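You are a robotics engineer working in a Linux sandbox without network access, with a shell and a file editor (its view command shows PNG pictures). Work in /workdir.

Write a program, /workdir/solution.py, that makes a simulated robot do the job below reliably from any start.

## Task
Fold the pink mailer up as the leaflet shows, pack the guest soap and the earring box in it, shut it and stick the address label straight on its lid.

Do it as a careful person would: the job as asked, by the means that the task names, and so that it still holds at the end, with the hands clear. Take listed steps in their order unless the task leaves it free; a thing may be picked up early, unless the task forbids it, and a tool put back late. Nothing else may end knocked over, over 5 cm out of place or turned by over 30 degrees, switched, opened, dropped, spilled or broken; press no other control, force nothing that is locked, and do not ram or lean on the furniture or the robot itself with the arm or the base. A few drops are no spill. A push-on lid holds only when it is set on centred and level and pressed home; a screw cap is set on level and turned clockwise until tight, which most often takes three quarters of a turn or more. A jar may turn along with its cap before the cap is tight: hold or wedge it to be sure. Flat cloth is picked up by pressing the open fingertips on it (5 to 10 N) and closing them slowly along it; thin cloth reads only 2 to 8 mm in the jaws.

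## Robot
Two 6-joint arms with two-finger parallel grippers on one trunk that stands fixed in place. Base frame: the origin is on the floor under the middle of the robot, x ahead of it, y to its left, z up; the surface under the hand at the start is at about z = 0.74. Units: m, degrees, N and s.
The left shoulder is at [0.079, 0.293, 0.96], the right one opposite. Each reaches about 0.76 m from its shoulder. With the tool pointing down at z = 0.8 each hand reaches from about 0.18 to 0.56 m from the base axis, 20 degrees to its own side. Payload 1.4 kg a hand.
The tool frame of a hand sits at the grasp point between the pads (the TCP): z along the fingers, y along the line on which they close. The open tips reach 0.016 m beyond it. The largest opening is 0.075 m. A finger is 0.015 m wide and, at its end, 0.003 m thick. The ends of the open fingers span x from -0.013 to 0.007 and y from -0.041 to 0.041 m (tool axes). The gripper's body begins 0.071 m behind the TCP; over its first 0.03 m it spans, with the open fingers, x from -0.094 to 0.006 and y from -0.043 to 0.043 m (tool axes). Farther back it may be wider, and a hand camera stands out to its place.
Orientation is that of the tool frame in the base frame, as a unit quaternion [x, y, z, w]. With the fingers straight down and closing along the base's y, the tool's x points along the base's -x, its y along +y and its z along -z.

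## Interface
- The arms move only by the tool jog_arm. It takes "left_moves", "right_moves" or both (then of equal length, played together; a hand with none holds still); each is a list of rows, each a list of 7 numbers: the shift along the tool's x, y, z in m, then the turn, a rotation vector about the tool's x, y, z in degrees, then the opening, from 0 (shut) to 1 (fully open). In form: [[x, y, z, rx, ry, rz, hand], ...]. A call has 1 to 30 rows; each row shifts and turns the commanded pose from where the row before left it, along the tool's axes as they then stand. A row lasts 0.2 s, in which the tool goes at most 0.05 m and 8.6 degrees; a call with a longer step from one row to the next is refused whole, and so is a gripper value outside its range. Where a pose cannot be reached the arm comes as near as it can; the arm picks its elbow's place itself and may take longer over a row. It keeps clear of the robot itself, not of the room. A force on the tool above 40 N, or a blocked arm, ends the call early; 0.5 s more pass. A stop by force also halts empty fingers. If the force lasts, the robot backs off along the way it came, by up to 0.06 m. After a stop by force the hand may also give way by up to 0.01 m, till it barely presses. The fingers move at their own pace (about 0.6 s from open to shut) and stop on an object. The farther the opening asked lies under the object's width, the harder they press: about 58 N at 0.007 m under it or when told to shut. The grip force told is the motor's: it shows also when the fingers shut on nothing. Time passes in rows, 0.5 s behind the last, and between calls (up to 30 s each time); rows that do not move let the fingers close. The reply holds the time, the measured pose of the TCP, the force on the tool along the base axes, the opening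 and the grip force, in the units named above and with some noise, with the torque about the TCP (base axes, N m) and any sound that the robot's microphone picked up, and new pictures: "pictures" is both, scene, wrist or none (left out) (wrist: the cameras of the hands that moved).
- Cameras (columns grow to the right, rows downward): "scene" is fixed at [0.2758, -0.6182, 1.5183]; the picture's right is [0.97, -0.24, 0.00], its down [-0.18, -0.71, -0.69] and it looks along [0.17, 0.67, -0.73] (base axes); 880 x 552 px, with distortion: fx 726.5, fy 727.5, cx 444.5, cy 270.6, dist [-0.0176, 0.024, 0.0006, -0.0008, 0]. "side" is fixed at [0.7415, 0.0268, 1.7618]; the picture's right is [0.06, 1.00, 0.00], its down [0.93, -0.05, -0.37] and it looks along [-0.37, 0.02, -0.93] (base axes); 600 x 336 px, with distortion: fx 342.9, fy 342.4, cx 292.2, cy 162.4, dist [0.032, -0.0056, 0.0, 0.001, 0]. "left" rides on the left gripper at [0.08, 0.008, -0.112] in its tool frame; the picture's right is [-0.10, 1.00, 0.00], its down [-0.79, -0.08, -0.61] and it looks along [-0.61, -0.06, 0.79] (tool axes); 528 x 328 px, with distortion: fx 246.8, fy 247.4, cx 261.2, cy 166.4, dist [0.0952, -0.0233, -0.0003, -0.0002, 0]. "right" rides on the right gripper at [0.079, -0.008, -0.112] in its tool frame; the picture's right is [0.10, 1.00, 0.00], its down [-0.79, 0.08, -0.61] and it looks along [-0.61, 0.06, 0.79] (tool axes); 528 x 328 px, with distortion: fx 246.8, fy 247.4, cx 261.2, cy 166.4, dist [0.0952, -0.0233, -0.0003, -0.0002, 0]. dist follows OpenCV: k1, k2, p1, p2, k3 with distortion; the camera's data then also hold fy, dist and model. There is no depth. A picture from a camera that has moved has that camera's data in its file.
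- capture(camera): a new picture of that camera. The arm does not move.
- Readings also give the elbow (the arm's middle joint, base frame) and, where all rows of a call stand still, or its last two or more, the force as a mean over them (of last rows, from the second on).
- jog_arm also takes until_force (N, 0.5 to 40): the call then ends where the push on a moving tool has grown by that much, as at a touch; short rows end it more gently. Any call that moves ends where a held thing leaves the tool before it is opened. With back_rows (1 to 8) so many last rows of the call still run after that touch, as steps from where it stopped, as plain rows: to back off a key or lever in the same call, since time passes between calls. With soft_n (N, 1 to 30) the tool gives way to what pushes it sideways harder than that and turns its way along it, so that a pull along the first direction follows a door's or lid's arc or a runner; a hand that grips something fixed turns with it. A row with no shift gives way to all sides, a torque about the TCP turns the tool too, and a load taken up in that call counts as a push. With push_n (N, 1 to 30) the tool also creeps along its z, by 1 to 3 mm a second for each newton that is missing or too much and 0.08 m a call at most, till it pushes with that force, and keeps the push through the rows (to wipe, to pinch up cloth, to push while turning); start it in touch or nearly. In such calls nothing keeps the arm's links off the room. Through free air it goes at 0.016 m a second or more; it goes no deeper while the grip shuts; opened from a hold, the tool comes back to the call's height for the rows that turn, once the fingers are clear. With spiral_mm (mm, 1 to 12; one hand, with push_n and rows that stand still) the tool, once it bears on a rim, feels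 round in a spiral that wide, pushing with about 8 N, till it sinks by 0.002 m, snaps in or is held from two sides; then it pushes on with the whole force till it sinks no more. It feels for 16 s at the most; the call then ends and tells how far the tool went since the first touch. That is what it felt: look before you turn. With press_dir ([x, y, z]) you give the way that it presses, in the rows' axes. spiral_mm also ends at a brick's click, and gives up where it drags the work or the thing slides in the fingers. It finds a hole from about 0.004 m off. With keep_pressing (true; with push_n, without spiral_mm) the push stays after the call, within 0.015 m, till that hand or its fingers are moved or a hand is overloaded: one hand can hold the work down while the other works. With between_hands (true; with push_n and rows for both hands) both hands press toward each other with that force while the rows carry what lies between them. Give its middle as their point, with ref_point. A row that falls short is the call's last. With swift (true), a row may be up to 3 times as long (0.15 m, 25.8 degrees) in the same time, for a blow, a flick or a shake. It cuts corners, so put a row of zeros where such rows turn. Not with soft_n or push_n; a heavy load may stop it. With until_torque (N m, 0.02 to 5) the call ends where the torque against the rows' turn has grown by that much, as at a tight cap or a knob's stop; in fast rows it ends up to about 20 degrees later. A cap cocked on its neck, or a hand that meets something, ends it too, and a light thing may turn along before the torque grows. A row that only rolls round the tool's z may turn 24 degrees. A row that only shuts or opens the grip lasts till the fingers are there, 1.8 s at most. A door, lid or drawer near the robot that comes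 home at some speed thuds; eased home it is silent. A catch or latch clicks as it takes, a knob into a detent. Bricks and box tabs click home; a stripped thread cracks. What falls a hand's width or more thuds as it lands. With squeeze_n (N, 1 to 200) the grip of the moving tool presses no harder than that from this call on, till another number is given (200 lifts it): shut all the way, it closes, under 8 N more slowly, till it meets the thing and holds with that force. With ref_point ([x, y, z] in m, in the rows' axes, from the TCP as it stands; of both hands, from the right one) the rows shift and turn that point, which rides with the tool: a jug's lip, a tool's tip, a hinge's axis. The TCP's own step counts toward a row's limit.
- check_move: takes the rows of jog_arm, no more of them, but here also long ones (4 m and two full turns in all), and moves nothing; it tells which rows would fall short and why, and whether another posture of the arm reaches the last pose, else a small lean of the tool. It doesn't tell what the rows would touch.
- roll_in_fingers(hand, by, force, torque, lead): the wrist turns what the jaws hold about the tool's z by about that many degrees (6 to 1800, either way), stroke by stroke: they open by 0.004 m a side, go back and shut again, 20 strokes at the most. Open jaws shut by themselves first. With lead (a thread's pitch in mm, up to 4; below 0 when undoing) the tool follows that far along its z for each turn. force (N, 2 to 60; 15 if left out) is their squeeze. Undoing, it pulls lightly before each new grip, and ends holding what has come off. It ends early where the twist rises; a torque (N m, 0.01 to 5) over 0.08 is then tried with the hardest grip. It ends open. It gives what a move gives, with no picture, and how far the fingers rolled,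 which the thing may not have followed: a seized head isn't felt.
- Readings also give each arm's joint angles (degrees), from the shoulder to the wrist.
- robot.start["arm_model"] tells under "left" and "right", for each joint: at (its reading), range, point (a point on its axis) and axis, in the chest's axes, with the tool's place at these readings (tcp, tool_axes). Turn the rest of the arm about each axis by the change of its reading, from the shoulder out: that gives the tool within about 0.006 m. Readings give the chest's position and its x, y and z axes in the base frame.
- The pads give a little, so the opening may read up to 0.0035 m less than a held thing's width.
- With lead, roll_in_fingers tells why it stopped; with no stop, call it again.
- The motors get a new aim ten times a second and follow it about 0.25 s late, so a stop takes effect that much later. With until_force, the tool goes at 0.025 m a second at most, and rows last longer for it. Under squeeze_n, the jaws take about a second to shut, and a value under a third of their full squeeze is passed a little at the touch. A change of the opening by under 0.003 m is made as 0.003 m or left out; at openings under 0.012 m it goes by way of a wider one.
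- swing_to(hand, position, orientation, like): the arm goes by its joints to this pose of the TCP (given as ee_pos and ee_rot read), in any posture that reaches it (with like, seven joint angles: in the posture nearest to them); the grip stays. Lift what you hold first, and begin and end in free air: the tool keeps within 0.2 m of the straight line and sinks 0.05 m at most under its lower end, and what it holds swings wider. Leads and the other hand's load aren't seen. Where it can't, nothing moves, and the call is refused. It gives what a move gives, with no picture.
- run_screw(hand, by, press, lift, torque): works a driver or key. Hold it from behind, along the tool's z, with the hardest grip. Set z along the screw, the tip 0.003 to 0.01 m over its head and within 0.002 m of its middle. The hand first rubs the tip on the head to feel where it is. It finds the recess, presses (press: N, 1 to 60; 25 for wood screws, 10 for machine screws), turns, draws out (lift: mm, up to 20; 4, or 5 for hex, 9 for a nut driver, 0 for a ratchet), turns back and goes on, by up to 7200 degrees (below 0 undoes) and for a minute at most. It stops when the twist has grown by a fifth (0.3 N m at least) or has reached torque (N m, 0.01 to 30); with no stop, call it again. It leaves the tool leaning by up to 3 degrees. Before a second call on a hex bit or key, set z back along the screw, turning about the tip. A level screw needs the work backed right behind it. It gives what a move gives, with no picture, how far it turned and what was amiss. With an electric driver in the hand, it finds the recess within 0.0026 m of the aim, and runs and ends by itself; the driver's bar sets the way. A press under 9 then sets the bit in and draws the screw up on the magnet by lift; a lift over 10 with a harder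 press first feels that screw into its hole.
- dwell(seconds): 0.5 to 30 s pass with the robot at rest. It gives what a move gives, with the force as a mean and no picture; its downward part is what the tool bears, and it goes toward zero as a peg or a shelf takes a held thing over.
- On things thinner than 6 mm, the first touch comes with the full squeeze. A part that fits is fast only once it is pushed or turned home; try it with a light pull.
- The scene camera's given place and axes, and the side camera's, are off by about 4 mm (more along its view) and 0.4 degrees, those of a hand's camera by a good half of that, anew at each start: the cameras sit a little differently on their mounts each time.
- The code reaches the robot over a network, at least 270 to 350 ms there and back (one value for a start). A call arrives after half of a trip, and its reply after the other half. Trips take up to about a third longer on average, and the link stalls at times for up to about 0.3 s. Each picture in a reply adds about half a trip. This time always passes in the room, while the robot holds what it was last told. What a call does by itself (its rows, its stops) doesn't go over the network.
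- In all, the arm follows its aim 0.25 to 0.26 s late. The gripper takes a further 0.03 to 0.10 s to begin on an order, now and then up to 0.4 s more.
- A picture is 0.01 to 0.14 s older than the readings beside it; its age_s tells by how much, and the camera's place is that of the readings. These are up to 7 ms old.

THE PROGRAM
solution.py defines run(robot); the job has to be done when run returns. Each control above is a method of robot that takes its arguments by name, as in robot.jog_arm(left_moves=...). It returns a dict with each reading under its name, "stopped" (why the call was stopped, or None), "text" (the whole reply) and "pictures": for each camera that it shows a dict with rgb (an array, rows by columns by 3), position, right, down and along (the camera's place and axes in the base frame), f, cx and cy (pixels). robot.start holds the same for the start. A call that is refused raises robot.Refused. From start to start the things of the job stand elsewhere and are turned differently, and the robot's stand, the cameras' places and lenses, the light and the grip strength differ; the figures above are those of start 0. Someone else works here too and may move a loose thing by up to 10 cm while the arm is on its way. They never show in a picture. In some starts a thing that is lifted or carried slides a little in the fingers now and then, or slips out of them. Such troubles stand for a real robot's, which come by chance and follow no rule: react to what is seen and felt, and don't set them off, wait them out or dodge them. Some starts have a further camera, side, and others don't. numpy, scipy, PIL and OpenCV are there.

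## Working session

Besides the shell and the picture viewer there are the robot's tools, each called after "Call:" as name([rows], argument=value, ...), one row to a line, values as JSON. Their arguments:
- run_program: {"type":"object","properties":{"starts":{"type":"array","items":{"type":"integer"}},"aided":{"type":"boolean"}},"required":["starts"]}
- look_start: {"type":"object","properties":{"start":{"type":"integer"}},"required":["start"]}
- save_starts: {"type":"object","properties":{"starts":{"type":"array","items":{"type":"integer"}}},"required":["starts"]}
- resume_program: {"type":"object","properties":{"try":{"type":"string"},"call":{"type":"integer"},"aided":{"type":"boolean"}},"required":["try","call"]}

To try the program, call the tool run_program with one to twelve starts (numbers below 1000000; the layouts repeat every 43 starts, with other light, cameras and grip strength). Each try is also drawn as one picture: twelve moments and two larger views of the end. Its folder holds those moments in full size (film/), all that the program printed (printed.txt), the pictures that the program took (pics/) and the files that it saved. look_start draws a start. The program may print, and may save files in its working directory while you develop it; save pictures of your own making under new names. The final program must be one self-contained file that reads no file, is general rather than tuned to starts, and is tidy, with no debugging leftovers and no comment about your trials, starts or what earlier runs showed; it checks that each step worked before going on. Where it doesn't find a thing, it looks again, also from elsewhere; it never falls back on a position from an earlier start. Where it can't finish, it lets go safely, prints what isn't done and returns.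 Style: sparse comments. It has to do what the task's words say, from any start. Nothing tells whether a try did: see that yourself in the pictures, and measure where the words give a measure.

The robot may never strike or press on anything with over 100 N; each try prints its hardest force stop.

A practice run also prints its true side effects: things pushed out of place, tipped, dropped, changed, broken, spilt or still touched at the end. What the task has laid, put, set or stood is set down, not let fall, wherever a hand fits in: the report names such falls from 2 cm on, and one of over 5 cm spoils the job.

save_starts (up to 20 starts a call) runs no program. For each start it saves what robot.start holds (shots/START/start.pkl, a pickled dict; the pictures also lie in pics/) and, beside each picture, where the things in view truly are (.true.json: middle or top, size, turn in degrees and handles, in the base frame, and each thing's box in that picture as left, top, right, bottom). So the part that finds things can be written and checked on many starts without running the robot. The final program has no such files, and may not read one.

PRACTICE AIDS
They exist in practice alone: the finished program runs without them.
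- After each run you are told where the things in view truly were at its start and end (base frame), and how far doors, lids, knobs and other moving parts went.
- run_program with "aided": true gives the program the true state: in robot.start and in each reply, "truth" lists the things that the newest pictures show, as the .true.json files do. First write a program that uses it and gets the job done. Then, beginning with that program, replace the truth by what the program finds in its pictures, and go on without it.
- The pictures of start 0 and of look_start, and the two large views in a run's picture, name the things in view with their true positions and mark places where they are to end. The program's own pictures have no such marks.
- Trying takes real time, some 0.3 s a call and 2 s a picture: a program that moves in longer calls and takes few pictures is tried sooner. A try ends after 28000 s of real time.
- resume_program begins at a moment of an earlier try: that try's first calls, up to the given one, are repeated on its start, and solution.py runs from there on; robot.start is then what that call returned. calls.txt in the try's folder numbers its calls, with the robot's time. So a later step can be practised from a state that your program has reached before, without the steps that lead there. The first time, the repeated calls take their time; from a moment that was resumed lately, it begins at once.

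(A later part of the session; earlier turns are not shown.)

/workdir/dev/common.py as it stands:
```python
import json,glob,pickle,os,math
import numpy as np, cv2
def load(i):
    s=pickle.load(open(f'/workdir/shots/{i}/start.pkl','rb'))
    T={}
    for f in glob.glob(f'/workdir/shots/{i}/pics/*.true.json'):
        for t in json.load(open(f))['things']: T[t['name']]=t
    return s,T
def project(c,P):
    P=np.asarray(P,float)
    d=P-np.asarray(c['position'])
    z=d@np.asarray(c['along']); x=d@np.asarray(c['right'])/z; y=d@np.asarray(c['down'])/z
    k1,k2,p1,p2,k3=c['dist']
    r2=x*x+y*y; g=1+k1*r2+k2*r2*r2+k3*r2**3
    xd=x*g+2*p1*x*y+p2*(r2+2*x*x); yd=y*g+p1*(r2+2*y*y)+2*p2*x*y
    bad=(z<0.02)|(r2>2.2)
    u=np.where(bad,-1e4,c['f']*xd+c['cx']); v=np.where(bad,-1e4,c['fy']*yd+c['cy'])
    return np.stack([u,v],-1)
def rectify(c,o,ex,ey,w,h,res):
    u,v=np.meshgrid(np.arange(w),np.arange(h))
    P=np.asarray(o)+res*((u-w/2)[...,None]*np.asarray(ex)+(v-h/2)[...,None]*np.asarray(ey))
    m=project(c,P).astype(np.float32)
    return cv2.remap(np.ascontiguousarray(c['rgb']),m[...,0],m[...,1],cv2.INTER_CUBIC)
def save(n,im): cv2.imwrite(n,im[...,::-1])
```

```bash
cd /workdir && sed -n 331,600p dev/job.py
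```

```text
               key(118, -22, 22, 14, 42 + lean), key(97, -16, 26, 6, 42 + lean / 2), key(75, -22, 28, 0, 35),
               key(62, -34, 28, 0, 22)]
        stroke = Stroke(self, hand, way[0][1], Y).arrive(way[0][0])
        for k in way[1:]:
            stroke.to(*k)
        self.run(stroke.to(*key(58, -48, 28, 0, 4)).wait(1), pictures="wrist")
        for p, R, gap in way[:2:-1]:
            stroke.to(p, R, gap + 3, step=18)
        self.run(stroke.by(Z * 65, step=30), pictures="wrist")

    def take_back_ear(self, hand, angle, spot, lean):
        """Pinches a back ear at a spot (along the wall, off the wall) while the back wall stands at that angle."""
        p = at(panel_poses({"back": angle})["back"], (SIDE[hand] * 88.5, 51.5 + spot[0], spot[1]))
        while lean < 20 and not self.reaches(hand, placed(self.M, p + 40 * Z, upright(Y, lean))):
            lean += 2
        stroke = Stroke(self, hand, upright(Y, lean), gap=36).arrive(p, 115)
        self.run(stroke.to(gap=0).wait(1), squeeze_n=200, pictures="wrist")
        return stroke, lean

    def turn_back(self, stroke, by, steps=10):
        T = about(vec(0, 51.5, CARD / 2), X * by / steps)
        for _ in range(steps):
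            stroke.to(at(T, stroke.p), T[:3, :3] @ stroke.R, force=-3 * Z)

    def raise_back(self, hand, goal):
        """Turns the back wall up by its ears, hand over hand; this hand ends holding it down."""
        first, lean = self.take_back_ear(OTHER[hand], 0, (34, 31), 0)
        angle = 56 - lean
        self.turn_back(first, angle)
        self.run(first, pictures="wrist")
        self.locate()
        second, _ = self.take_back_ear(hand, angle, (38, 27), 4)
        self.run(first.to(gap=36).wait(1).by(vec(0, -12, 50), step=25), pictures="wrist")
        self.turn_back(second, 91 - angle)
        self.run(second.to(force=-14 * Z, rows=2), self.aside(OTHER[hand]), pictures="wrist")
        self.locate()
        if self.angles["back"] < 84:
            self.turn_back(second, min(20, 93 - self.angles["back"]))
            self.run(second.to(force=-16 * Z, rows=2), pictures="wrist")
            self.locate()
        shift = at(inv(self.M), goal[:3, 3]) * (1, 1, 0)
        if np.linalg.norm(shift) > 18:
            self.run(second.rebase().by(shift, force=-7 * Z, step=8).wait(1), pictures="wrist")
            self.locate()
        self.run(second.rebase().to(force=-16 * Z, rows=2).wait(1), pictures="wrist")
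        self.locate()
        return second

    def roll_side(self, hand):
        """Scoops a side flap up, turns its inner wall over the ears and pinches its tab into the slot."""
        s = SIDE[hand]
        crease, R = Crease((s * 93.3, -13), -s * X, 61), upright(Y, 27)
        low = max(self.angles[hand + " wall"] - 9, 4)
        stroke = Stroke(self, hand, crease.tilted(R, 42), crease.inward).arrive(crease.arc(low, 146), 125)
        self.run(stroke.to(crease.arc(low, 112)), pictures="wrist")
        for angle, radius, gap in ((25, 110, 0), (40, 110, 0), (54, 108, 10), (68, 103, 30), (82, 98, 50), (94, 95, 62)):
            if angle > low:
                stroke.to(crease.arc(angle, radius), gap=gap, step=16)
        self.run(stroke.to(crease.point(24, 92), gap=70).to(crease.point(40, 78), crease.tilted(R, 40), 70), pictures="wrist")
        for u, z, tilt, gap in ((50, 57, 24, 63), (49, 36, 10, 56), (40, 22, 2, 46), (31, 14, 0, 37)):
            stroke.to(crease.point(u, z), crease.tilted(R, tilt), gap)
        self.run(stroke, pictures="wrist", squeeze_n=200)
        self.run(stroke.to(crease.point(4, 14), gap=0, rows=4).wait(2), pictures="wrist")
        return stroke

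    def clicked(self):
        return "click" in str(self.reply.get("heard", ""))

    def lock_side(self, stroke):
        """Rolls the pinching fingers outward, which draws the inner wall down till its tab clicks home."""
        s, R, locked = SIDE[stroke.hand], stroke.R, self.clicked()
        stroke.finger, stroke.gap = 0, 0
        p = stroke.rebase().p
        self.run(stroke.to(force=-12 * Z, rows=2).wait(1), squeeze_n=20, pictures="wrist")
        locked |= self.clicked()
        for roll in (8, 14, 20):
            T = about(p * (1, 1, 0) + 38 * Z, -s * roll * Y)
            self.run(stroke.to(at(T, p), T[:3, :3] @ R, force=-15 * Z, moment=-0.9 * s * Y, rows=3).wait(1), pictures="wrist")
            locked |= self.clicked()
            if locked:
                break
        if locked:
            self.run(stroke.to(gap=30, rows=2).to(p + 3 * Z, R, rows=2), pictures="wrist")
        self.run(stroke.to(p, R, rows=2).to(gap=0).wait(2).to(force=-12 * Z, rows=2).wait(1), squeeze_n=200, pictures="wrist")
        return locked or self.clicked()

    def let_go(self, stroke, gap=30):
        stroke.to(rows=1).to(gap=gap).wait(1)
        self.run(stroke.by(vec(0, -16, 75), step=25), pictures="wrist")

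    def in_panel(self, name):
        return panel_poses(self.angles)[name]

    def lid_pose(self, hand, lean):
        """The lid's frame, and tool axes that close across the lid with the fingers leaning in from the hand's side."""
        F, s = self.in_panel("lid"), SIDE[hand]
        return F, F[:3, :3] @ facing(vec(-s * sin(lean), -cos(lean), 0), vec(-s, 1, 0))

    def hold_lid(self, hand):
        s, (F, R) = SIDE[hand], self.lid_pose(hand, 70)
        stroke = Stroke(self, hand, R, gap=50).arrive(at(F, (s * 165, 165, 1.5)), 110)
        stroke.to(at(F, (s * 120, 156, 1.5)), step=20).to(at(F, (s * 64, 154, 1.5)), step=20)
        self.run(stroke.to(gap=0).wait(1), squeeze_n=200, pictures="wrist")
        return stroke

    def fold_over(self, hand, holder, hinge, out, lean, push):
        """One finger sweeps a flap of the standing lid round its crease, then the two pinch it flat."""
        F, R = self.lid_pose(hand, lean)
        along = lambda angle: F[:3, :3] @ (out * cos(angle) + Z * sin(angle))
        spot = lambda angle, radius: at(F, (*hinge, CARD / 2)) + radius * along(angle)
        stroke = Stroke(self, hand, R, F[:3, 2]).arrive(spot(-24, 76), 110).to(spot(-36, 44), step=18)
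        for angle, gap, share in ((-12, 0, 0.2), (8, 18, 0.6), (30, 34, 0.9), (55, 48, 1), (80, 56, 1), (103, 56, 1), (125, 48, 0.8)):
            stroke.to(spot(angle, 36), gap=gap, force=share * push * along(angle + 90))
        self.brace(holder, stroke, 1)
        self.run(stroke, holder, pictures="wrist")
        stroke.to(spot(150, 35), gap=24, force=-0.4 * push * along(0)).to(spot(175, 34), gap=0, rows=2).wait(1)
        self.brace(holder, stroke, 1)
        self.run(stroke, holder, squeeze_n=200, pictures="wrist")
        return stroke, [(spot(angle, radius), None, gap) for angle, radius, gap in ((140, 34, 32), (105, 36, 46), (70, 42, 52), (28, 82, 52))]

    def leave(self, stroke, way):
        for key in way:
            stroke.to(*key, step=18)
        self.run(stroke, pictures="wrist")

    def fold_lid_flaps(self):
        holder = self.hold_lid("left")
        self.locate()
        self.leave(*self.fold_over("right", holder, (25, 212.1), Y, 55, 5))
        self.run(self.aside("right", 200), pictures="wrist")
        self.locate()
        right = self.fold_over("right", holder, (82.1, 148), X, 70, 3)
        self.run(holder.to(gap=40).by(-115 * X, step=25), pictures="wrist")
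        self.locate()
        left = self.fold_over("left", right[0], (-82.1, 148), -X, 70, 3)
        self.leave(*left)
        shift = (at(inv(self.M), (375, -35, TABLE))) * (1, 1, 0)
        self.leave(right[0].by(shift, step=15), [(p + shift, R, gap) for p, R, gap in right[1]])

    def shut_lid(self, hand):
        """One hand squeezes the tuck flap toward the lid and steers it in; the other presses the lid home."""
        s, R = SIDE[hand], upright(-SIDE[hand] * X, 25)
        fold = lambda lid, tuck: panel_poses({"back": 90, "lid": lid, "tuck": tuck})

        def grip(lid, tuck):
            T = fold(lid, tuck)
            front = at(T["tuck"], (s * 42, 241, 0))
            d = at(T["lid"], (s * 42, 180, 0)) - front
            return front, rot(X * max(0, np.degrees(np.arctan2(d[2], d[1])))) @ R, np.linalg.norm(d)

        lid, tuck = self.angles["lid"] + self.angles["back"] - 90, self.angles["tuck"]
        stroke = Stroke(self, hand, R, -Y, 60).arrive(grip(lid, tuck)[0] + 20 * Z, 190)
        for angle in np.linspace(lid, max(lid, 42), 6):
            stroke.to(grip(angle, tuck + 5)[0])
        self.run(stroke, pictures="wrist")
        for key in ((44, 100), (43, 118), (44, 134), (54, 134), (64, 134), (72, 132)):
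            stroke.to(*grip(*key), step=8)
            self.run(stroke, pictures="wrist", squeeze_n=15)
        self.locate()
        spot = lambda lid: at(fold(lid, 90)["lid"], (-s * 48, 172, 0))
        press = self.pin(OTHER[hand], spot(74), 4, 130, lean=33, tilt=-5)
        self.run(press, pictures="wrist")
        self.run(stroke.to(gap=stroke.gap + 6).by(-70 * stroke.R[:, 2], step=15), pictures="wrist")
        self.run(press.to(spot(82), force=-6 * Z, rows=2).to(spot(90), force=-22 * Z, rows=4).wait(1), pictures="wrist")
        self.run(press.to(rows=2).by(50 * Z, step=15), pictures="wrist")

    def carry_thing(self, hand, start, goal, lean, width):
        """Takes a flat thing across its X, from one pose to another (both in the mailer's frame)."""
        tip, R = vec(0, 4, 6), upright(Y, lean)
        stroke = Stroke(self, hand, start[:3, :3] @ R, gap=OPEN).arrive(at(start, tip + 30 * Z), 120)
        self.run(stroke.to(at(start, tip)).wait(1), pictures="wrist")
        self.run(stroke.to(gap=0).wait(5), squeeze_n=16, pictures="wrist")
        if abs(self.width(hand) - width) > 6:
            raise Trouble("the fingers missed a thing")
        above = at(goal, tip + 72 * Z)
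        stroke = Stroke(self, hand, goal[:3, :3] @ R).arrive((SIDE[hand] * 170, -70, 110), 110)
        stroke.to(above - 40 * Y + 10 * Z, step=35).to(above, step=20)
        self.run(stroke.wait(1), pictures="wrist")
        self.run(stroke.to(at(goal, tip), force=-2 * Z).wait(1), pictures="wrist")
        stroke.to(gap=width + 9, rows=1).wait(2).to(above - 10 * Y, step=20).by(vec(0, -50, 30), step=25)
        self.run(stroke, pictures="wrist")

    def slide(self, way, span, height, row, force=7):
        """Two fingertips press on the blank and take it through the places in way."""
        moves = [inv(self.M) @ M for M in way]
        across = self.M[:3, :3].T @ rot(-Z * yaw_of(moves[-1]) / 2) @ -Y
        strokes = []
        for hand, s in SIDE.items():
            p = s * span * across + vec(0, row, height)
            tips = [at(M, p) for M in (self.M, *way)]
            far = max(tips, key=lambda t: np.linalg.norm((t - self.arms[hand].points[0])[:2]))
            R = facing(leaning((-s * across, 62 - 0.45 * span)), -s * across)
            R = self.M[:3, :3].T @ self.eased(hand, placed(np.eye(4), far + Z * 30, self.M[:3, :3] @ R))[:3, :3]
            strokes.append(Stroke(self, hand, R).arrive(p + Z * 12, 90 + height / 2).to(p - Z * 3, force=-3 * Z, step=6).wait(1))
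        self.run(*strokes)
        for stroke in strokes:
            stroke.touched(height)
            p, R = stroke.p * (1, 1, 0) + Z * height, stroke.R
            for T in moves:
                lead = 0.5 * force * unit((at(T, p) - stroke.p) * (1, 1, 0) + 1e-6)
                stroke.to(at(T, p), rot(Z * yaw_of(T) / 2) @ R, force=lead - force * Z, step=40)
        self.run(*strokes)
        for _ in range(2):
            lags = [(stroke.p - stroke.reached()) * (1, 1, 0) for stroke in strokes]
            if max(map(np.linalg.norm, lags)) > 6:
                self.run(*(stroke.to(force=stroke.force + np.clip(0.3 * lag, -3, 3), rows=2)
                           for stroke, lag in zip(strokes, lags)))
        for stroke in strokes:
            stroke.to(stroke.reached() * (1, 1, 0) + Z * height, force=-force * Z, rows=2).to(rows=2).by(Z * 30, step=15)
        self.run(*strokes)
        self.M = way[-1]

    def bring(self, goal, span=88, height=CARD, row=0):
        for _ in range(6):
            turn = wrap(yaw_of(goal) - yaw_of(self.M))
            shift = goal[:3, 3] - self.M[:3, 3]
            if abs(turn) < 6 and np.linalg.norm(shift[:2]) < 20:
                return
            parts = max(1, np.ceil(abs(turn) / 68))
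            count = int(max(abs(turn) / parts / 5, np.linalg.norm(shift) / 12, 2))
            self.slide([pose(self.M[:3, 3] + s * shift, rot(Z * s * turn / parts) @ self.M[:3, :3])
                        for s in np.arange(1, count + 1) / count], span, height, row)
            self.clear()


    def label_poses(self, F, R, height):
        p = vec(-31 * np.sign(R[0, 0]), -20, height + 3)
        return [placed(F, p + d, R) for d in (0 * Z, -35 * R[:, 2] * (1, 1, 0), vec(0, -15, 50))]

    def label_plan(self, label):
        """Tool axes that reach the label's free edge, and a place for the mailer where they reach its lid."""
        grips = [(pitch, turn, side) for pitch in (15, 22, 30, 38, 46) for turn in (0, 15, -15, 30, -30) for side in (1, -1)]
        places = [(x, y, turn) for x in (420, 460, 500) for y in (-25, -70, 20) for turn in range(-60, 76, 15)]
        for pitch, turn, side in sorted(grips, key=lambda g: g[0] + 0.4 * abs(g[1])):
            grip = lambda pitch: rot(-X * pitch) @ rot(Z * turn) @ facing(Y, side * X)
            take, lay = grip(pitch), grip(max(pitch, 23))
            if self.reaches("right", *self.label_poses(label, take, FEEDER), room=10):
                for x, y, turn in sorted(places, key=lambda p: p[0] + abs(p[1] + 25) + 2 * abs(p[2])):
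                    M = flat_pose(x, y, turn - 90)
                    poses, pin = self.label_poses(M @ pose(20 * X), lay, LID), placed(M, (-8, 22, LID), LABEL_PIN)
                    if self.reaches("right", *poses, room=20) and self.reaches("left", pin, pose(Z * 40) @ pin) \
                            and min(self.apart(pin, T) for T in poses[:2]) > 30:
                        return take, lay, M
        raise Unreachable("the label is out of reach")

    def pinch_label(self, R):
        p = vec(-31 * np.sign(R[0, 0]) - 6 * R[0, 2], -20, FEEDER - 10 * R[2, 2])
        stroke = Stroke(self, "right", R, gap=24).arrive(p - 35 * R[:, 2] * (1, 1, 0), 150)
        self.run(stroke.to(p, step=8), pictures="wrist")
        self.run(stroke.to(p + 0.6 * (p - stroke.reached())).wait(1))
        self.run(stroke.to(gap=0).wait(2), squeeze_n=200, pictures="wrist")
        return stroke

    def lay_label(self, R, grip):
        centre = vec(20, 0, LID)
        p = centre + grip
        stroke = Stroke(self, "right", R).arrive(p + 45 * Z, 160)
        self.run(stroke, pictures="wrist")
        self.run(stroke.to(p + 20 * Z).wait(1), pictures="wrist")
        self.run(stroke.to(p + 8 * Z, step=5).wait(1), pictures="wrist")
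        pin = self.pin("left", centre + (-28, 22, 0), 6, 130, lean=30, tilt=-5, heading=25)
        self.run(pin, pictures="wrist")
        self.run(stroke.to(gap=8).by(3 * Z).wait(1), pictures="wrist")
        self.run(stroke.by(-30 * R[:, 2] * (1, 1, 0), step=6), pictures="wrist")
        self.run(stroke.by(vec(30, -5, 30), step=20).by(vec(130, 0, 10), step=35), pictures="wrist")
        self.run(self.aside("right", 130), pin.to(rows=1).by(vec(-20, 0, 25)))
        pin = self.pin("left", centre + (30, 22, 0), 6, 80, lean=20)
        for x, y in ((0, 22), (0, 0), (30, 0), (30, -22), (0, -22), (-30, -22), (-30, 0)):
            pin.to(rows=1).by(12 * Z).to(centre + (x, y, 12), step=30).by(-12 * Z).to(force=-6 * Z).wait(1)
        self.run(pin.to().by(50 * Z, step=20), pictures="wrist")
```

```bash
cd /workdir && cat dev/first.py && cat solution.py && cat dev/harness.py
```

```text
"aided top level for experiments"
from job import *
from harness import *
def attempt(j,f,*a,**k):
    try: f(*a,**k); ok=True
    except Trouble as e: j.robot.say('TROUBLE',f.__name__,e,[f'{x.name}:{x.lineno}' for x in traceback.extract_tb(e.__traceback__)][1:5]); ok=False
    for _ in range(2):
        try: j.clear(); break
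        except Trouble as e: j.robot.say('TROUBLE clear',e)
    j.robot.capture(camera='scene'); j.locate()
    return ok
fake=lambda j:isinstance(j.robot.rb,Fake)
def until(j,test,f,*a,n=2,sets={}):
    for _ in range(n):
        if not test():
            attempt(j,f,*a)
            if fake(j): j.robot.A.update(sets); j.locate()
    if not test(): raise Trouble('gave up '+f.__name__)
def thing(j,n):
    t=j.robot.O.get(n) or common.load(startno()%43)[1][n]
    return j.bias@flat_pose(1000*t['centre'][0],1000*t['centre'][1],t['yaw'])
def square(j):
    j.robot.say('   at',j.M[:2,3],round(yaw_of(j.M)))
    if abs(yaw_of(j.M)+90)>6 or np.linalg.norm(j.M[:2,3]-j.work)>20: attempt(j,j.bring,flat_pose(*j.work,-90),62,3,20); j.robot.say('   at',j.M[:2,3],round(yaw_of(j.M)))
def lock(j,st):
    ok=j.lock_side(st); j.robot.say('   locked',ok)
    if not ok and not fake(j) and j.robot.A[st.hand+' top']<79:
        j.run(st.to(rows=2).to(gap=16).wait(1).to(gap=0).wait(2)); ok=j.lock_side(st); j.robot.say('   again',ok)
        for f in (14,22,30):
            if not ok: j.run(st.to(force=-f*Z,rows=2).wait(1),squeeze_n=7); ok=j.clicked()
        j.run(st.rebase().to(force=-12*Z,rows=2).wait(1),squeeze_n=200,pictures='wrist')
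def creases(j):
    A=lambda n:j.robot.A.get(n,0)
    for h in HANDS[::-1]: until(j,lambda:A(h+' back ear')>70,j.fold_back_ear,h,n=3,sets={h+' back ear':90})
    until(j,lambda:A('back')>13,j.crease_back,'right',sets={'back':20})
    if fake(j): j.fold_front=lambda h:0
    until(j,lambda:A('front')>68,j.fold_front,'left',n=3,sets={'front':80})
    square(j)
    for h in HANDS: until(j,lambda:A(h+' front ear')>70,j.fold_front_ear,h,sets={h+' front ear':90})
    square(j)
    for h in HANDS: until(j,lambda:A(h+' wall')>15,j.crease_side,h,n=3,sets={h+' wall':35})
def walls(j):
    if fake(j): Stroke.rebase=lambda s:s
    hold=j.raise_back('right',flat_pose(max(j.work[0],388),j.work[1],-90))
    a=j.roll_side('left'); lock(j,a)
    j.let_go(hold); j.run(j.aside('right'),pictures='wrist'); j.locate()
    b=j.roll_side('right'); j.let_go(a,24); j.run(j.aside('left'),pictures='wrist'); j.locate(); lock(j,b); j.locate()
    goal=flat_pose(408,np.clip(j.M[1,3],-10,15),-90); T=inv(j.M)@goal
    j.run(b.rebase().to(at(T,b.p),T[:3,:3]@b.R,force=-2*Z).wait(1),pictures='wrist')
    if fake(j): j.M=goal; b.p=at(inv(T),b.p)
    j.locate(); b.rebase(); b.R=(inv(j.M)@j.tool('right'))[:3,:3]; j.let_go(b,24)
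    if fake(j): j.robot.A.update({'back':90,'left wall':90,'right wall':90})
def pack(j):
    for n,w,x in (('guest soap',45,-36),('earring box',50,28)):
        I=inv(j.M)@thing(j,n); goal=pose((x,2,CARD))
        for a in sorted(range(0,360,90),key=lambda a:abs(wrap(yaw_of(I)+a+45))):
            if n=='guest soap' and a%180==0: continue
            T=pose(I[:3,3]*(1,1,0),rot(Z*(yaw_of(I)+a)))
            lean=next((l for l in (32,20,8) if j.reaches('left',*[placed(j.M@T,(0,4,z),upright(Y,l)) for z in (6,60)])),None)
            if lean==32: break
        j.robot.say('   pack',n,round(yaw_of(T)),lean)
        if fake(j): j.width=lambda h:w
        try: j.carry_thing('left',T,goal,32,w); j.locate()
        except Trouble as e: j.robot.say('TROUBLE carry',e)
def label_look(j):
    rim=panel_rim([(-45,-33),(45,-33),(45,33),(-45,33)],3); rim[:,0,2]=0
    j.run(Stroke(j,'right',j.M[:3,:3].T@j.eased('right',placed(j.M,(0,-30,130),upright(Y,25)))[:3,:3],gap=OPEN).arrive((0,-30,130),130).wait(1),pictures='wrist')
    if not fake(j):
        v=j.view('right'); v.T=j.camera('right',v); v.pink=v.log.min(2); v.dark=-9
        T,_,good=v.fit(inv(v.T)@j.M@pose((0,0,75.3)),rim,(22,12,6,3,3),[15]*3+[2]*3); P=v.T@T
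        M=pose(P[:3,3]-Z*75,rot(Z*yaw_of(P))); j.robot.say('   label fit',offset(inv(j.M)@M),good.mean()); j.bias=M@inv(j.M)@j.bias; j.M=M
class Free(Exception): pass
def release(j,st):
    p0,R=st.p,st.R; z0=st.reached()[2]
    def go(tag,check=True,**k):
        try: j.run(st.wait(1),pictures='wrist',**k)
        except Blocked: pass
        t=j.robot.O.get('address label'); f=j.robot.O.get('label feeder'); up=st.reached()[2]-z0
        j.robot.say('   ',tag,'up',round(up,1),'tilt',t and t['tilt'],f and f['tilt'])
        if check and up>19 and not fake(j): raise Free
    def roll(a):
        st.to(p0,R); T=about(vec(p0[0],0,75),Y*a); st.to(at(T,p0),T[:3,:3]@R,rows=abs(a)/4); go(f'roll {a}',False)
        st.to(p0+3*Z,R,rows=abs(a)/5); go('unroll',False); st.to(p0+28*Z); go('lift')
    try:
        st.to(p0+28*Z); go('up')
        for a in (12,-12,17,-17):
            try: roll(a)
            except Unreachable: pass
    except Free: return True
    return fake(j)
def label(j,lay):
    take,layR,M=j.label_plan(thing(j,'address label')); j.robot.say('   plan',take[:,2]*10,take[:,0]*10,M[:2,3],round(yaw_of(M)))
    if lay: attempt(j,j.bring,M,60,LID)
    M,b=j.M,j.bias
    try:
        j.M=thing(j,'address label'); label_look(j)
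        st=j.pinch_label(take); grip=st.p*(1,1,0)+3*Z
        free=release(j,st); j.robot.say('   FREE',free)
        if not free: j.run(st.to(grip+75*Z,take).to(gap=20).wait(2)); j.run(st.by(-50*Y),pictures='wrist'); return
        j.run(st.by(vec(0,-12,25)),pictures='wrist'); j.robot.capture(camera='scene')
    finally: j.M,j.bias=M,b
    if lay: j.lay_label(layR,grip)
import sys; sys.path.insert(0,'/workdir/dev')
from first import *
RES=None
class J(Aided,Job): pass
V={20:(410,-10),18:(400,0),4:(420,20),13:(400,20),6:(420,0),1:(358,50),25:(358,20),0:(380,30),21:(430,-25),36:(430,0)}
def script(j):
    j.find_blank(); j.calibrate(); j.lock(); j.locate(); shut=False; j.work=V[startno()]
    try:
        attempt(j,j.bring,flat_pose(*V[startno()],-87)); creases(j)
        attempt(j,walls,j); A=j.angles
        if min(A['left wall'],A['right wall'])>80:
            attempt(j,pack,j)
            if attempt(j,j.fold_lid_flaps) or fake(j):
                if fake(j): j.angles.update(tuck=85)
                attempt(j,j.shut_lid,'left'); shut=j.angles['lid']>70 or fake(j)
    except Trouble as e: j.robot.say('END',e)
    if shut: attempt(j,label,j,shut)
def run(robot): runjob(robot,J,script,RES)
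"dev only: logging proxy, offline stand-in, clearance model"
import sys,os,time,pickle,glob,traceback; sys.path.insert(0,'/workdir/dev')
from core import *
import common
np.set_printoptions(suppress=True,precision=1,linewidth=220)
AB={'front wall':'front','back wall':'back','lid':'lid','tuck flap':'tuck'}
for h in HANDS:
    for a,b in (('front ear','front ear'),('back ear','back ear'),('lid wing','wing'),('outer wall','wall'),('wall top','top'),('inner wall','inner')): AB[f'{h} {a}']=f'{h} {b}'
short=lambda n:(''.join(w[0] for w in n.split()).upper()+('g' if 'wing' in n else '')) if ' ' in n else n[0].upper()
def startno():
    m=re.search(r'start(\d+)',os.getcwd()); return int(m.group(1)) if m else 20
def truth_of(r):
    A={};M=None;O={}
    for t in r.get('truth') or []:
        n=t['name']
        if n=='pink mailer': M=t
        elif n.startswith('pink mailer ') and 'now' in t: A[AB.get(n[12:],n[12:])]=t['now']
        else: O[n]=t
    return M,A,O
def capsules(arm,q,gap):
    T,P,ax=arm.chain(q); C=[]; g=gap/2
    t=lambda *p:at(T,p)
    for s in (1,-1):
        C+=[('tip',t(-1,s*(g+2),12),t(-8,s*(g+4),-12),4),('finger',t(-8,s*(g+5),-15),t(-15,s*(g+10),-62),13),('finger',t(-18,s*(g+4),-15),t(-62,s*(g+8),-66),10)]
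        C+=[('body',t(-16,s*24,-93),t(-72,s*24,-93),24)]
    C+=[('cam',t(80,0,-112),t(88,0,-124),20),('stalk',t(0,0,-125),t(80,0,-122),8),('motor',t(-43,0,-115),P[5],33),('j5',P[5],P[4],36),('j4',P[4],P[3],38),('fore',P[3],P[2],36),('upper',P[2],P[1],40)]
    return C
def segd(a,b,c,d):
    s=np.linspace(0,1,12)[:,None]; P=a+(b-a)*s; e=d-c; u=np.clip((P-c)@e/(e@e+1e-9),0,1); return np.linalg.norm(P-c-u[:,None]*e,axis=1).min()
def clearance(arms,q,gap):
    L,R=[capsules(arms[h],q[h],gap[h]) for h in HANDS]
    A,B=[np.array([[c[1],c[2]] for c in C]) for C in (L,R)]; ra,rb=[np.array([c[3] for c in C]) for C in (L,R)]
    P=A[:,None,:1]+(A[:,None,1:]-A[:,None,:1])*np.linspace(0,1,12)[:,None]; c=B[None,:,:1]; e=B[None,:,1:]-c
    u=np.clip(((P-c)*e).sum(-1,keepdims=True)/((e*e).sum(-1,keepdims=True)+1e-9),0,1); D=np.linalg.norm(P-c-u*e,axis=-1).min(-1)-ra[:,None]-rb
    i,k=np.unravel_index(D.argmin(),D.shape); best=(round(D[i,k]),L[i][0],R[k][0])
    for h in HANDS: best=min(best,(round(arms[h].room(q[h]))+25,h,'BASE'))
    return best
class Proxy:
    def __init__(s,robot,n0=0):
        s.rb=robot; s.start=robot.start; s.Refused=robot.Refused; s.n=n0; s.log=[]; s.f=open('log.txt','w'); s.job=None; s.t0=time.time(); s.M=None; s.A={}; s.O=truth_of(robot.start)[2]; s.seen={}; s.last=robot.start; s.states={}
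        s.log.append(dict(robot.start,n=n0,tag='start',M=None))
    def say(s,*a): print(*a,file=s.f,flush=True)
    def __getattr__(s,name):
        def call(**k):
            s.snap()
            r=getattr(s.rb,name)(**k); s.n+=1; s.note(name,r,k); return r
        return call
    def snap(s):
        j=s.job
        if j is not None:
            try: s.states[s.n]=pickle.dumps({k:v for k,v in j.__dict__.items() if k not in('robot','reply')})
            except Exception as e: pass
    def note(s,name,r,k):
        st=[f for f in traceback.extract_stack() if not f.filename.endswith('harness.py') and f.name not in('play','move','<module>','run','<lambda>','view','_run_code','_run_module_code','run_path','_run_module_as_main')]
        tag=f'{st[-1].name}:{st[-1].lineno}' if st else ''
        if 'left_ee_pos' in r: s.last=r
        M,A,O=truth_of(r); s.A.update(A); j=s.job; out=[f"{s.n} {s.last['clock']:.0f}s {tag}"]; Mj=getattr(j,'M',None)
        if j is not None and Mj is not None and name!='capture':
            keep=j.reply; j.reply=s.last
            for h in HANDS:
                if h+'_moves' in k or name!='jog_arm':
                    out.append(f"{h[0]}{at(inv(Mj)@j.tool(h),TIP)} F{np.round(Mj[:3,:3].T@np.array(s.last[h+'_contact_force'])).astype(int)} w{j.width(h):.1f}")
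            j.reply=keep
        if M is not None and Mj is not None:
            d=inv(Mj)@flat_pose(1000*M['centre'][0],1000*M['centre'][1],M['yaw']); out.append(f"M({d[0,3]:.0f},{d[1,3]:.0f},{yaw_of(d):.0f}"+(f",t{M['tilt']})" if M['tilt'] else ')'))
        s.O.update(O)
        for n,t in O.items():
            if n in('guest soap','earring box','address label','label feeder') and Mj is not None:
                d=inv(Mj)@getattr(j,'bias',np.eye(4))@pose(1000*np.array(t['centre']),rot(Z*t['yaw'])); w=f"{n.split()[-1]}({d[0,3]:.0f},{d[1,3]:.0f},{d[2,3]:.0f},{yaw_of(d):.0f},t{t['tilt']})"
                key=(tuple(np.round(t['centre'],3)),round(t['yaw']),t['tilt'])
                if s.seen.setdefault(n,key)!=key: out.append(w); s.seen[n]=key
        out.append(' '.join(f"{short(n)}={v:.0f}" for n,v in sorted(A.items())))
        if r.get('stopped'): out.append('STOP '+r['stopped'][11:75])
        for key,v in r.items():
            if 'reach' in key or 'heard' in key or 'sound' in key or 'hits' in key or 'microphone' in key: out.append(f'!! {key[:22]}: {str(v)[:150]}')
        s.say(*out); s.log.append(dict({**s.last,'pictures':{}},**r,n=s.n,tag=tag,M=Mj,wall=time.time()-s.t0,kw=k,A=dict(s.A)))
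    def close(s):
        s.snap(); s.say('wall',round(time.time()-s.t0)); pickle.dump(s.log,open('log.pkl','wb')); pickle.dump(s.states,open('states.pkl','wb'))
def runjob(robot,cls,script,resume=None):
    p=Proxy(robot,resume[1] if resume else 0)
    if resume:
        j=cls.__new__(cls); j.__dict__.update(pickle.loads(pickle.load(open(f'/workdir/runs/{resume[0]}/states.pkl','rb'))[resume[1]])); j.robot=p; j.reply=robot.start
        if 'left_ee_pos' not in j.reply: j.reply=p.last=[e for e in pickle.load(open(f'/workdir/runs/{resume[0]}/log.pkl','rb')) if e['n']==resume[1]][0]
    else: j=cls(p)
    p.job=j
    if isinstance(robot,Fake): cls.sight=lambda *a,**k:None
    try: script(j)
    except Exception:
        p.say(traceback.format_exc()[-900:])
        if isinstance(robot,Fake): traceback.print_exc()
    p.close()
class Fake:
    "arms follow the rows exactly; reports reach and arm-arm clearance"
    class Refused(Exception): pass
    worst=(999,); warn=32
    def __init__(s,start,resume=None):
        st,T=common.load(start%43); s.start=dict(st); s.pics=st['pictures']; rig=Rig(s); s.arms=rig.arms; s.T=dict(rig.aim); s.n=0
        if resume:
            s.start=dict([e for e in pickle.load(open(f'/workdir/runs/{resume[0]}/log.pkl','rb')) if e['n']==resume[1]][0]); s.n=resume[1]
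            S=pickle.loads(pickle.load(open(f'/workdir/runs/{resume[0]}/states.pkl','rb'))[resume[1]]); s.T=dict(S['aim']); s.arms=S['arms']
        s.r={k:v for k,v in s.start.items() if k.startswith(HANDS) and 'reach' not in k}; s.r.update(clock=0,pictures={},stopped=None); s.trace=[]
    def jog_arm(s,**k):
        r=dict(s.r); s.n+=1; n=max(len(k.get(h+'_moves',[])) for h in HANDS); q={h:np.array(r[h+'_joint angles'])[Arm.JOINTS] for h in HANDS}; worst=(999,); assert 0<n<=30
        for i in range(n):
            for h in HANDS:
                if h+'_moves' not in k: continue
                row=np.array(k[h+'_moves'][i]); assert np.linalg.norm(row[:3])<=0.05 and (np.linalg.norm(row[3:6])<=8.6),row
                s.T[h]=s.T[h]@nudge(row[:6]*[1000,1000,1000,1,1,1]); r[h+'_width']=row[6]*0.075
                try: q[h]=s.arms[h].joints_for(s.T[h],q[h],-0.3) if not s.arms[h].error.any() else s.arms[h].solve(s.T[h],q[h])
                except Unreachable: print('SHORT',s.n,i,h,q[h])
            gap={h:r[h+'_width']*1000 for h in HANDS}; worst=min(worst,clearance(s.arms,q,gap)+(i,)); s.trace.append((s.n,dict(q),gap))
        s.worst=min(s.worst,worst)
        if worst[0]<s.warn: print('call',s.n,'clearance',worst)
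        for h in HANDS: r[h+'_joint angles']=np.insert(q[h],2,0); r[h+'_ee_pos']=s.T[h][:3,3]/1000; r[h+'_ee_rot']=Rotation.from_matrix(s.T[h][:3,:3]).as_quat()
        r['clock']+=0.2*n+0.9; s.r=r; return r
    def capture(s,camera): return {'pictures':{camera:s.pics.get(camera,s.pics['scene'])}}
    def dwell(s,seconds): return s.r
    def swing_to(s,**k): return s.r
def true_M(j):
    M,_,_=truth_of(j.reply)
    return None if M is None else flat_pose(1000*M['centre'][0],1000*M['centre'][1],M['yaw'])
class Aided:
    "locate() from the truth, shifted as the calibration saw it"
    def lock(j):
        T=true_M(j); j.bias=np.eye(4) if T is None else j.M@inv(T)
    def locate(j,*a,**k):
        if true_M(j) is not None: j.M=j.bias@true_M(j)
        j.angles={**{n:0 for n in PANELS},**j.robot.A}
    def lifted(j,name):
        A=j.robot.A; return sum(A.get(n,0) for n in ([name] if 'inner' not in name else [name[:-5]+x for x in('inner','top','wall')]))>12
```

```bash
cd /workdir && sed -n '/^7[0-9] /,$p' runs/044_start4/log.txt | cut -c1-230 | head -40; for n in 21 4 13 36 25 18; do echo -n "$n: "; grep -n "raise_back" runs/044_start$n/log.txt | tail -1 | cut -c1-200; done
```

```text
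70 229s clear:189 l[-202.4  -47.1  140.6] F[1 4 0] w75.0 r[207.6 -30.8 138.8] F[-2  4  0] w74.6 M(-1,-5,-1,t20) F=78 LBE=92 LFE=90 LI=1 LT=1 LW=34 RBE=90 RFE=95 RI=1 RT=1 RW=34
71 229s attempt:10 M(-1,-5,-1,t20) F=78 LBE=92 LFE=90 LI=1 LT=1 LW=34 RBE=90 RFE=95 RI=1 RT=1 RW=34
72 234s take_back_ear:347 l[-90.1  91.1  34.7] F[2 4 3] w2.0 M(-1,-4,-1,t20) B=20 LBE=90 LFE=90 LI=1 LT=1 LW=34 LWg=0 L=0 RFE=95 RI=1 RT=1
73 241s raise_back:360 l[-88.7  56.4  51.3] F[ 0 -3  9] w2.0 M(-1,-7,-1) B=46 F=78 LBE=91 LFE=90 LI=1 LT=1 LW=34 LWg=0 L=0 RI=1 RT=1
74 243s raise_back:360 l[-88.   53.3  51.1] F[ 0 -2  8] w2.0 M(-1,-7,-1) B=49 F=78 LBE=91 LFE=90 LI=1 LT=1 LW=34 LWg=0 L=0 RI=1 RT=1
75 247s take_back_ear:347 r[87.8 57.6 48.6] F[ 3 -3  0] w2.1 M(-2,-4,-1) LBE=91 LFE=90 LI=1 LT=1 LW=34 LWg=0 RBE=90 RFE=95 RT=1 RW=34 RWg=0
76 250s raise_back:363 l[-86.   44.1  99.8] F[ 0  3 -3] w35.7 M(-2,-4,-1) B=50 LBE=91 LFE=90 LT=1 LW=34 LWg=0 RBE=90 RFE=95 RT=1 RW=34 RWg=0
77 256s raise_back:365 l[-204.5  -44.4  140.7] F[ 0 -2  0] w74.8 r[89.5 24.  38.6] F[ 2 -2 16] w2.0 M(-2,-4,-1) B=91 F=78 LI=1 LT=1 L=0 RBE=90 RFE=95 RI=1 RT=1 RW=34 RWg=0
78 258s raise_back:375 r[91.4 21.8 37.1] F[ 1 -3 18] w2.0 M(-1,-5,-1) B=92 F=78 LI=1 LT=1 L=0 RBE=90 RFE=95 RI=1 RT=1 RW=34 RWg=0
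79 262s roll_side:385 l[-196.    -7.3   49.5] F[-1 -1  2] w0.0 M(-1,-5,-1) B=92 LI=1 LT=1 LW=34 L=0 RBE=90 RFE=95 RI=1 RT=1 RW=34 RWg=0
80 267s roll_side:389 l[-82.8  -7.6  59.5] F[-3 -3  3] w70.4 M(2,-6,0) LBE=92 LFE=90 LI=40 LT=33 LW=90 LWg=-5 RBE=91 RFE=95 RT=1 RW=34 RWg=0
81 270s roll_side:392 l[-74.4  -2.4  19. ] F[-1 -3  3] w36.9 M(2,-6,0) LBE=95 LFE=91 LI=119 LT=32 LW=91 RBE=91 RFE=95 RI=1 RT=1 RW=34 RWg=0
82 273s roll_side:393 l[-88.1  -2.4  17.2] F[ 1 -1  1] w8.3 M(2,-6,0) LBE=90 LFE=90 LI=123 LT=56 LW=90 RBE=91 RFE=95 RI=1 RT=1 RW=34 RWg=0
83 275s lock_side:404 l[-88.9  -3.6  15.2] F[-1 -5 12] w8.6 M(2,-6,0) LBE=90 LFE=90 LI=121 LT=58 LW=90 RBE=91 RFE=95 RI=1 RT=1 RW=34 RWg=0
84 277s lock_side:408 l[-89.7  -5.6  14.2] F[-3 -2 15] w11.7 M(2,-6,0) LBE=90 LFE=90 LI=120 LT=60 LW=90 RBE=91 RFE=95 RI=1 RT=1 RW=34 RWg=0
85 279s lock_side:408 l[-91.7  -4.9  13.6] F[-5 -5 18] w17.0 M(2,-6,0) LBE=90 LFE=90 LI=119 LT=60 LW=90 RBE=91 RFE=95 RI=1 RT=1 RW=34 RWg=0
86 281s lock_side:408 l[-93.2  -4.7  13.4] F[-4 -1 15] w22.6 M(2,-6,0) LBE=90 LFE=90 LI=119 LT=61 LW=90 RBE=91 RFE=95 RI=1 RT=1 RW=34 RWg=0
87 284s lock_side:414 l[-88.7  -2.3  13.2] F[3 4 6] w8.3 M(2,-6,0) LBE=90 LFE=90 LI=121 LT=59 LW=90 RBE=91 RFE=95 RI=1 RT=1 RW=34 RWg=0
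   locked False
88 287s lock:28 l[-87.8  -1.7  14.6] F[2 4 0] w8.3 M(2,-5,0) LBE=90 LFE=90 LI=122 LT=57 LW=90 RBE=91 RFE=95 RI=1 RT=1 RW=34 RWg=0
89 289s lock_side:404 l[-88.1  -3.4  12.3] F[-1 -3 13] w8.7 M(2,-5,0) LBE=90 LFE=90 LI=121 LT=59 LW=90 RBE=91 RFE=95 RI=1 RT=1 RW=34 RWg=0
90 291s lock_side:408 l[-89.8  -4.8  11.7] F[-3  2 16] w11.7 M(2,-5,0) LBE=90 LFE=90 LI=119 LT=60 LW=90 RBE=91 RFE=95 RI=1 RT=1 RW=34 RWg=0
91 293s lock_side:408 l[-91.7  -4.3  11.2] F[-4 -6 15] w17.2 M(2,-5,0) LBE=90 LFE=90 LI=118 LT=62 LW=90 RBE=91 RFE=95 RI=1 RT=1 RW=34 RWg=0
92 295s lock_side:408 l[-93.4  -4.2  11.3] F[-7 -5 14] w23.0 M(2,-5,0) LBE=90 LFE=90 LI=118 LT=62 LW=90 RBE=91 RFE=95 RI=1 RT=1 RW=34 RWg=0
93 298s lock_side:414 l[-88.1  -2.3  10.7] F[ 0 -2  4] w8.3 M(2,-5,0) LBE=90 LFE=90 LI=121 LT=59 LW=90 RBE=91 RFE=95 RI=1 RT=1 RW=34 RWg=0
   again False
94 300s lock:30 l[-87.4  -3.3  10.4] F[0 1 6] w8.9 M(2,-5,0) LBE=90 LFE=90 LI=120 LT=60 LW=90 RBE=91 RFE=95 RI=1 RT=1 RW=34 RWg=0
95 302s lock:30 l[-88.5  -4.9   9. ] F[-1 -1 13] w9.0 M(2,-5,0) LBE=90 LFE=90 LI=119 LT=60 LW=90 RBE=91 RFE=95 RI=1 RT=1 RW=34 RWg=0
96 304s lock:30 l[-89.3  -7.6   4.2] F[ 1  3 10] w9.2 M(2,-5,0) LBE=90 LFE=90 LI=119 LT=61 LW=90 RBE=91 RFE=95 RI=1 RT=1 RW=34 RWg=0
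97 305s lock:31 l[-87.   -5.8   4.6] F[ 1  2 18] w8.4 M(2,-5,0) LBE=90 LFE=90 LI=119 LT=61 LW=90 RBE=91 RFE=95 RI=1 RT=1 RW=34 RWg=0
98 309s let_go:419 r[ 86.8   7.6 114.8] F[-2  3 -2] w30.0 M(2,-5,0) F=80 LBE=90 LFE=90 LI=119 LT=61 LW=90 L=-2 RBE=91 RFE=95 RT=1 RWg=0
99 312s walls:46 r[208.9 -25.3 140.2] F[ 1 -3 -1] w74.7 M(2,-5,0) B=91 F=80 LBE=90 LFE=90 LI=119 LT=61 LW=90 LWg=-1 RI=1 RT=1 RWg=0
100 316s roll_side:385 r[195.  -10.6  51.5] F[0 0 2] w0.0 M(-1,-5,-1) B=91 F=80 LBE=90 LFE=90 LI=119 LT=61 LW=90 LWg=-1 RI=1 RT=1 RW=34
101 320s roll_side:389 r[ 80.5 -10.9  55.7] F[ 3 -3  5] w69.7 M(-1,-6,-1) LBE=90 LFE=90 LI=119 LT=61 LW=90 RBE=92 RFE=95 RI=12 RT=62 RW=90 RWg=0
102 325s roll_side:392 r[73.9 -3.5 19.6] F[0 2 2] w37.3 M(-2,-5,-1) F=80 LBE=90 LFE=90 LI=119 LT=61 LW=90 RBE=92 RFE=92 RI=75 RT=75 RW=89
103 328s roll_side:393 r[87.1 -6.  15.3] F[0 0 0] w9.5 M(-2,-5,-1) F=80 LBE=90 LFE=90 LI=118 LT=61 LW=90 RBE=90 RFE=90 RI=114 RT=65 RW=90 STOP row 4 (right hand): the held thing left the tool; the commanded 
104 330s roll_side:393 r[88.7 -3.9 16.5] F[ 0 -1 -2] w8.3 M(-2,-5,-1) F=80 LBE=90 LFE=90 LI=118 LT=61 LW=90 RBE=90 RFE=90 RI=115 RT=65 RW=90
105 333s let_go:419 l[-84.1 -10.4  87.3] F[ 0  1 -3] w23.9 M(-2,-9,0,t1) LBE=90 LFE=89 LI=70 LT=35 LW=52 LWg=-1 RBE=90 RFE=90 RI=116 RT=64 RW=90
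106 336s walls:47 l[-202.2  -35.5  144.7] F[ 0  1 -2] w74.9 M(-1,-9,0,t1) B=87 F=80 LI=70 LT=35 L=-1 RBE=90 RFE=90 RI=116 RT=64 RW=90 RWg=-1
107 338s lock_side:404 r[88.4 -7.3 14. ] F[-3  3  7] w8.7 M(-1,-5,-1) B=87 F=80 LI=70 LT=35 L=-1 RBE=90 RFE=90 RI=116 RT=64 RW=90 RWg=-1
21: 101:97 312s raise_back:375 r[89.  18.  36.8] F[ 0  1 11] w2.0 M(-8,-4,1) B=91 F=73 LI=1 LT=1 L=0 RBE=89 RFE=96 RI=1 RT=1 RW=35 RWg=0
4: 81:78 258s raise_back:375 r[91.4 21.8 37.1] F[ 1 -3 18] w2.0 M(-1,-5,-1) B=92 F=78 LI=1 LT=1 L=0 RBE=90 RFE=95 RI=1 RT=1 RW=34 RWg=0
13: 90:86 269s raise_back:375 r[94.3 21.4 36.9] F[ 1 -1 14] w2.1 M(7,-15,-2) B=91 F=77 LI=1 LT=1 L=0 RBE=90 RFE=95 RI=1 RT=1 RW=34 RWg=0
36: 100:97 305s raise_back:375 r[88.  20.  37.2] F[-1  0 12] w2.2 M(-1,5,0) B=90 F=68 LI=1 LT=1 LWg=0 L=0 RBE=90 RFE=82 RI=1 RT=1 RW=33 RWg=0
25: 88:85 263s raise_back:375 r[91.8 22.8 36.5] F[-1  0 14] w2.2 M(2,1,-0) B=92 F=78 LI=1 LT=1 LWg=0 L=-4 RBE=89 RFE=95 RI=1 RT=1 RW=34 RWg=-1
18: 110:104 320s raise_back:375 r[88.  20.2 41.5] F[ 2 -4 18] w2.0 M(-12,-1,2) B=90 F=71 LI=1 LT=13 L=0 RBE=91 RFE=93 RI=1 RT=1 RW=34 RWg=0
```

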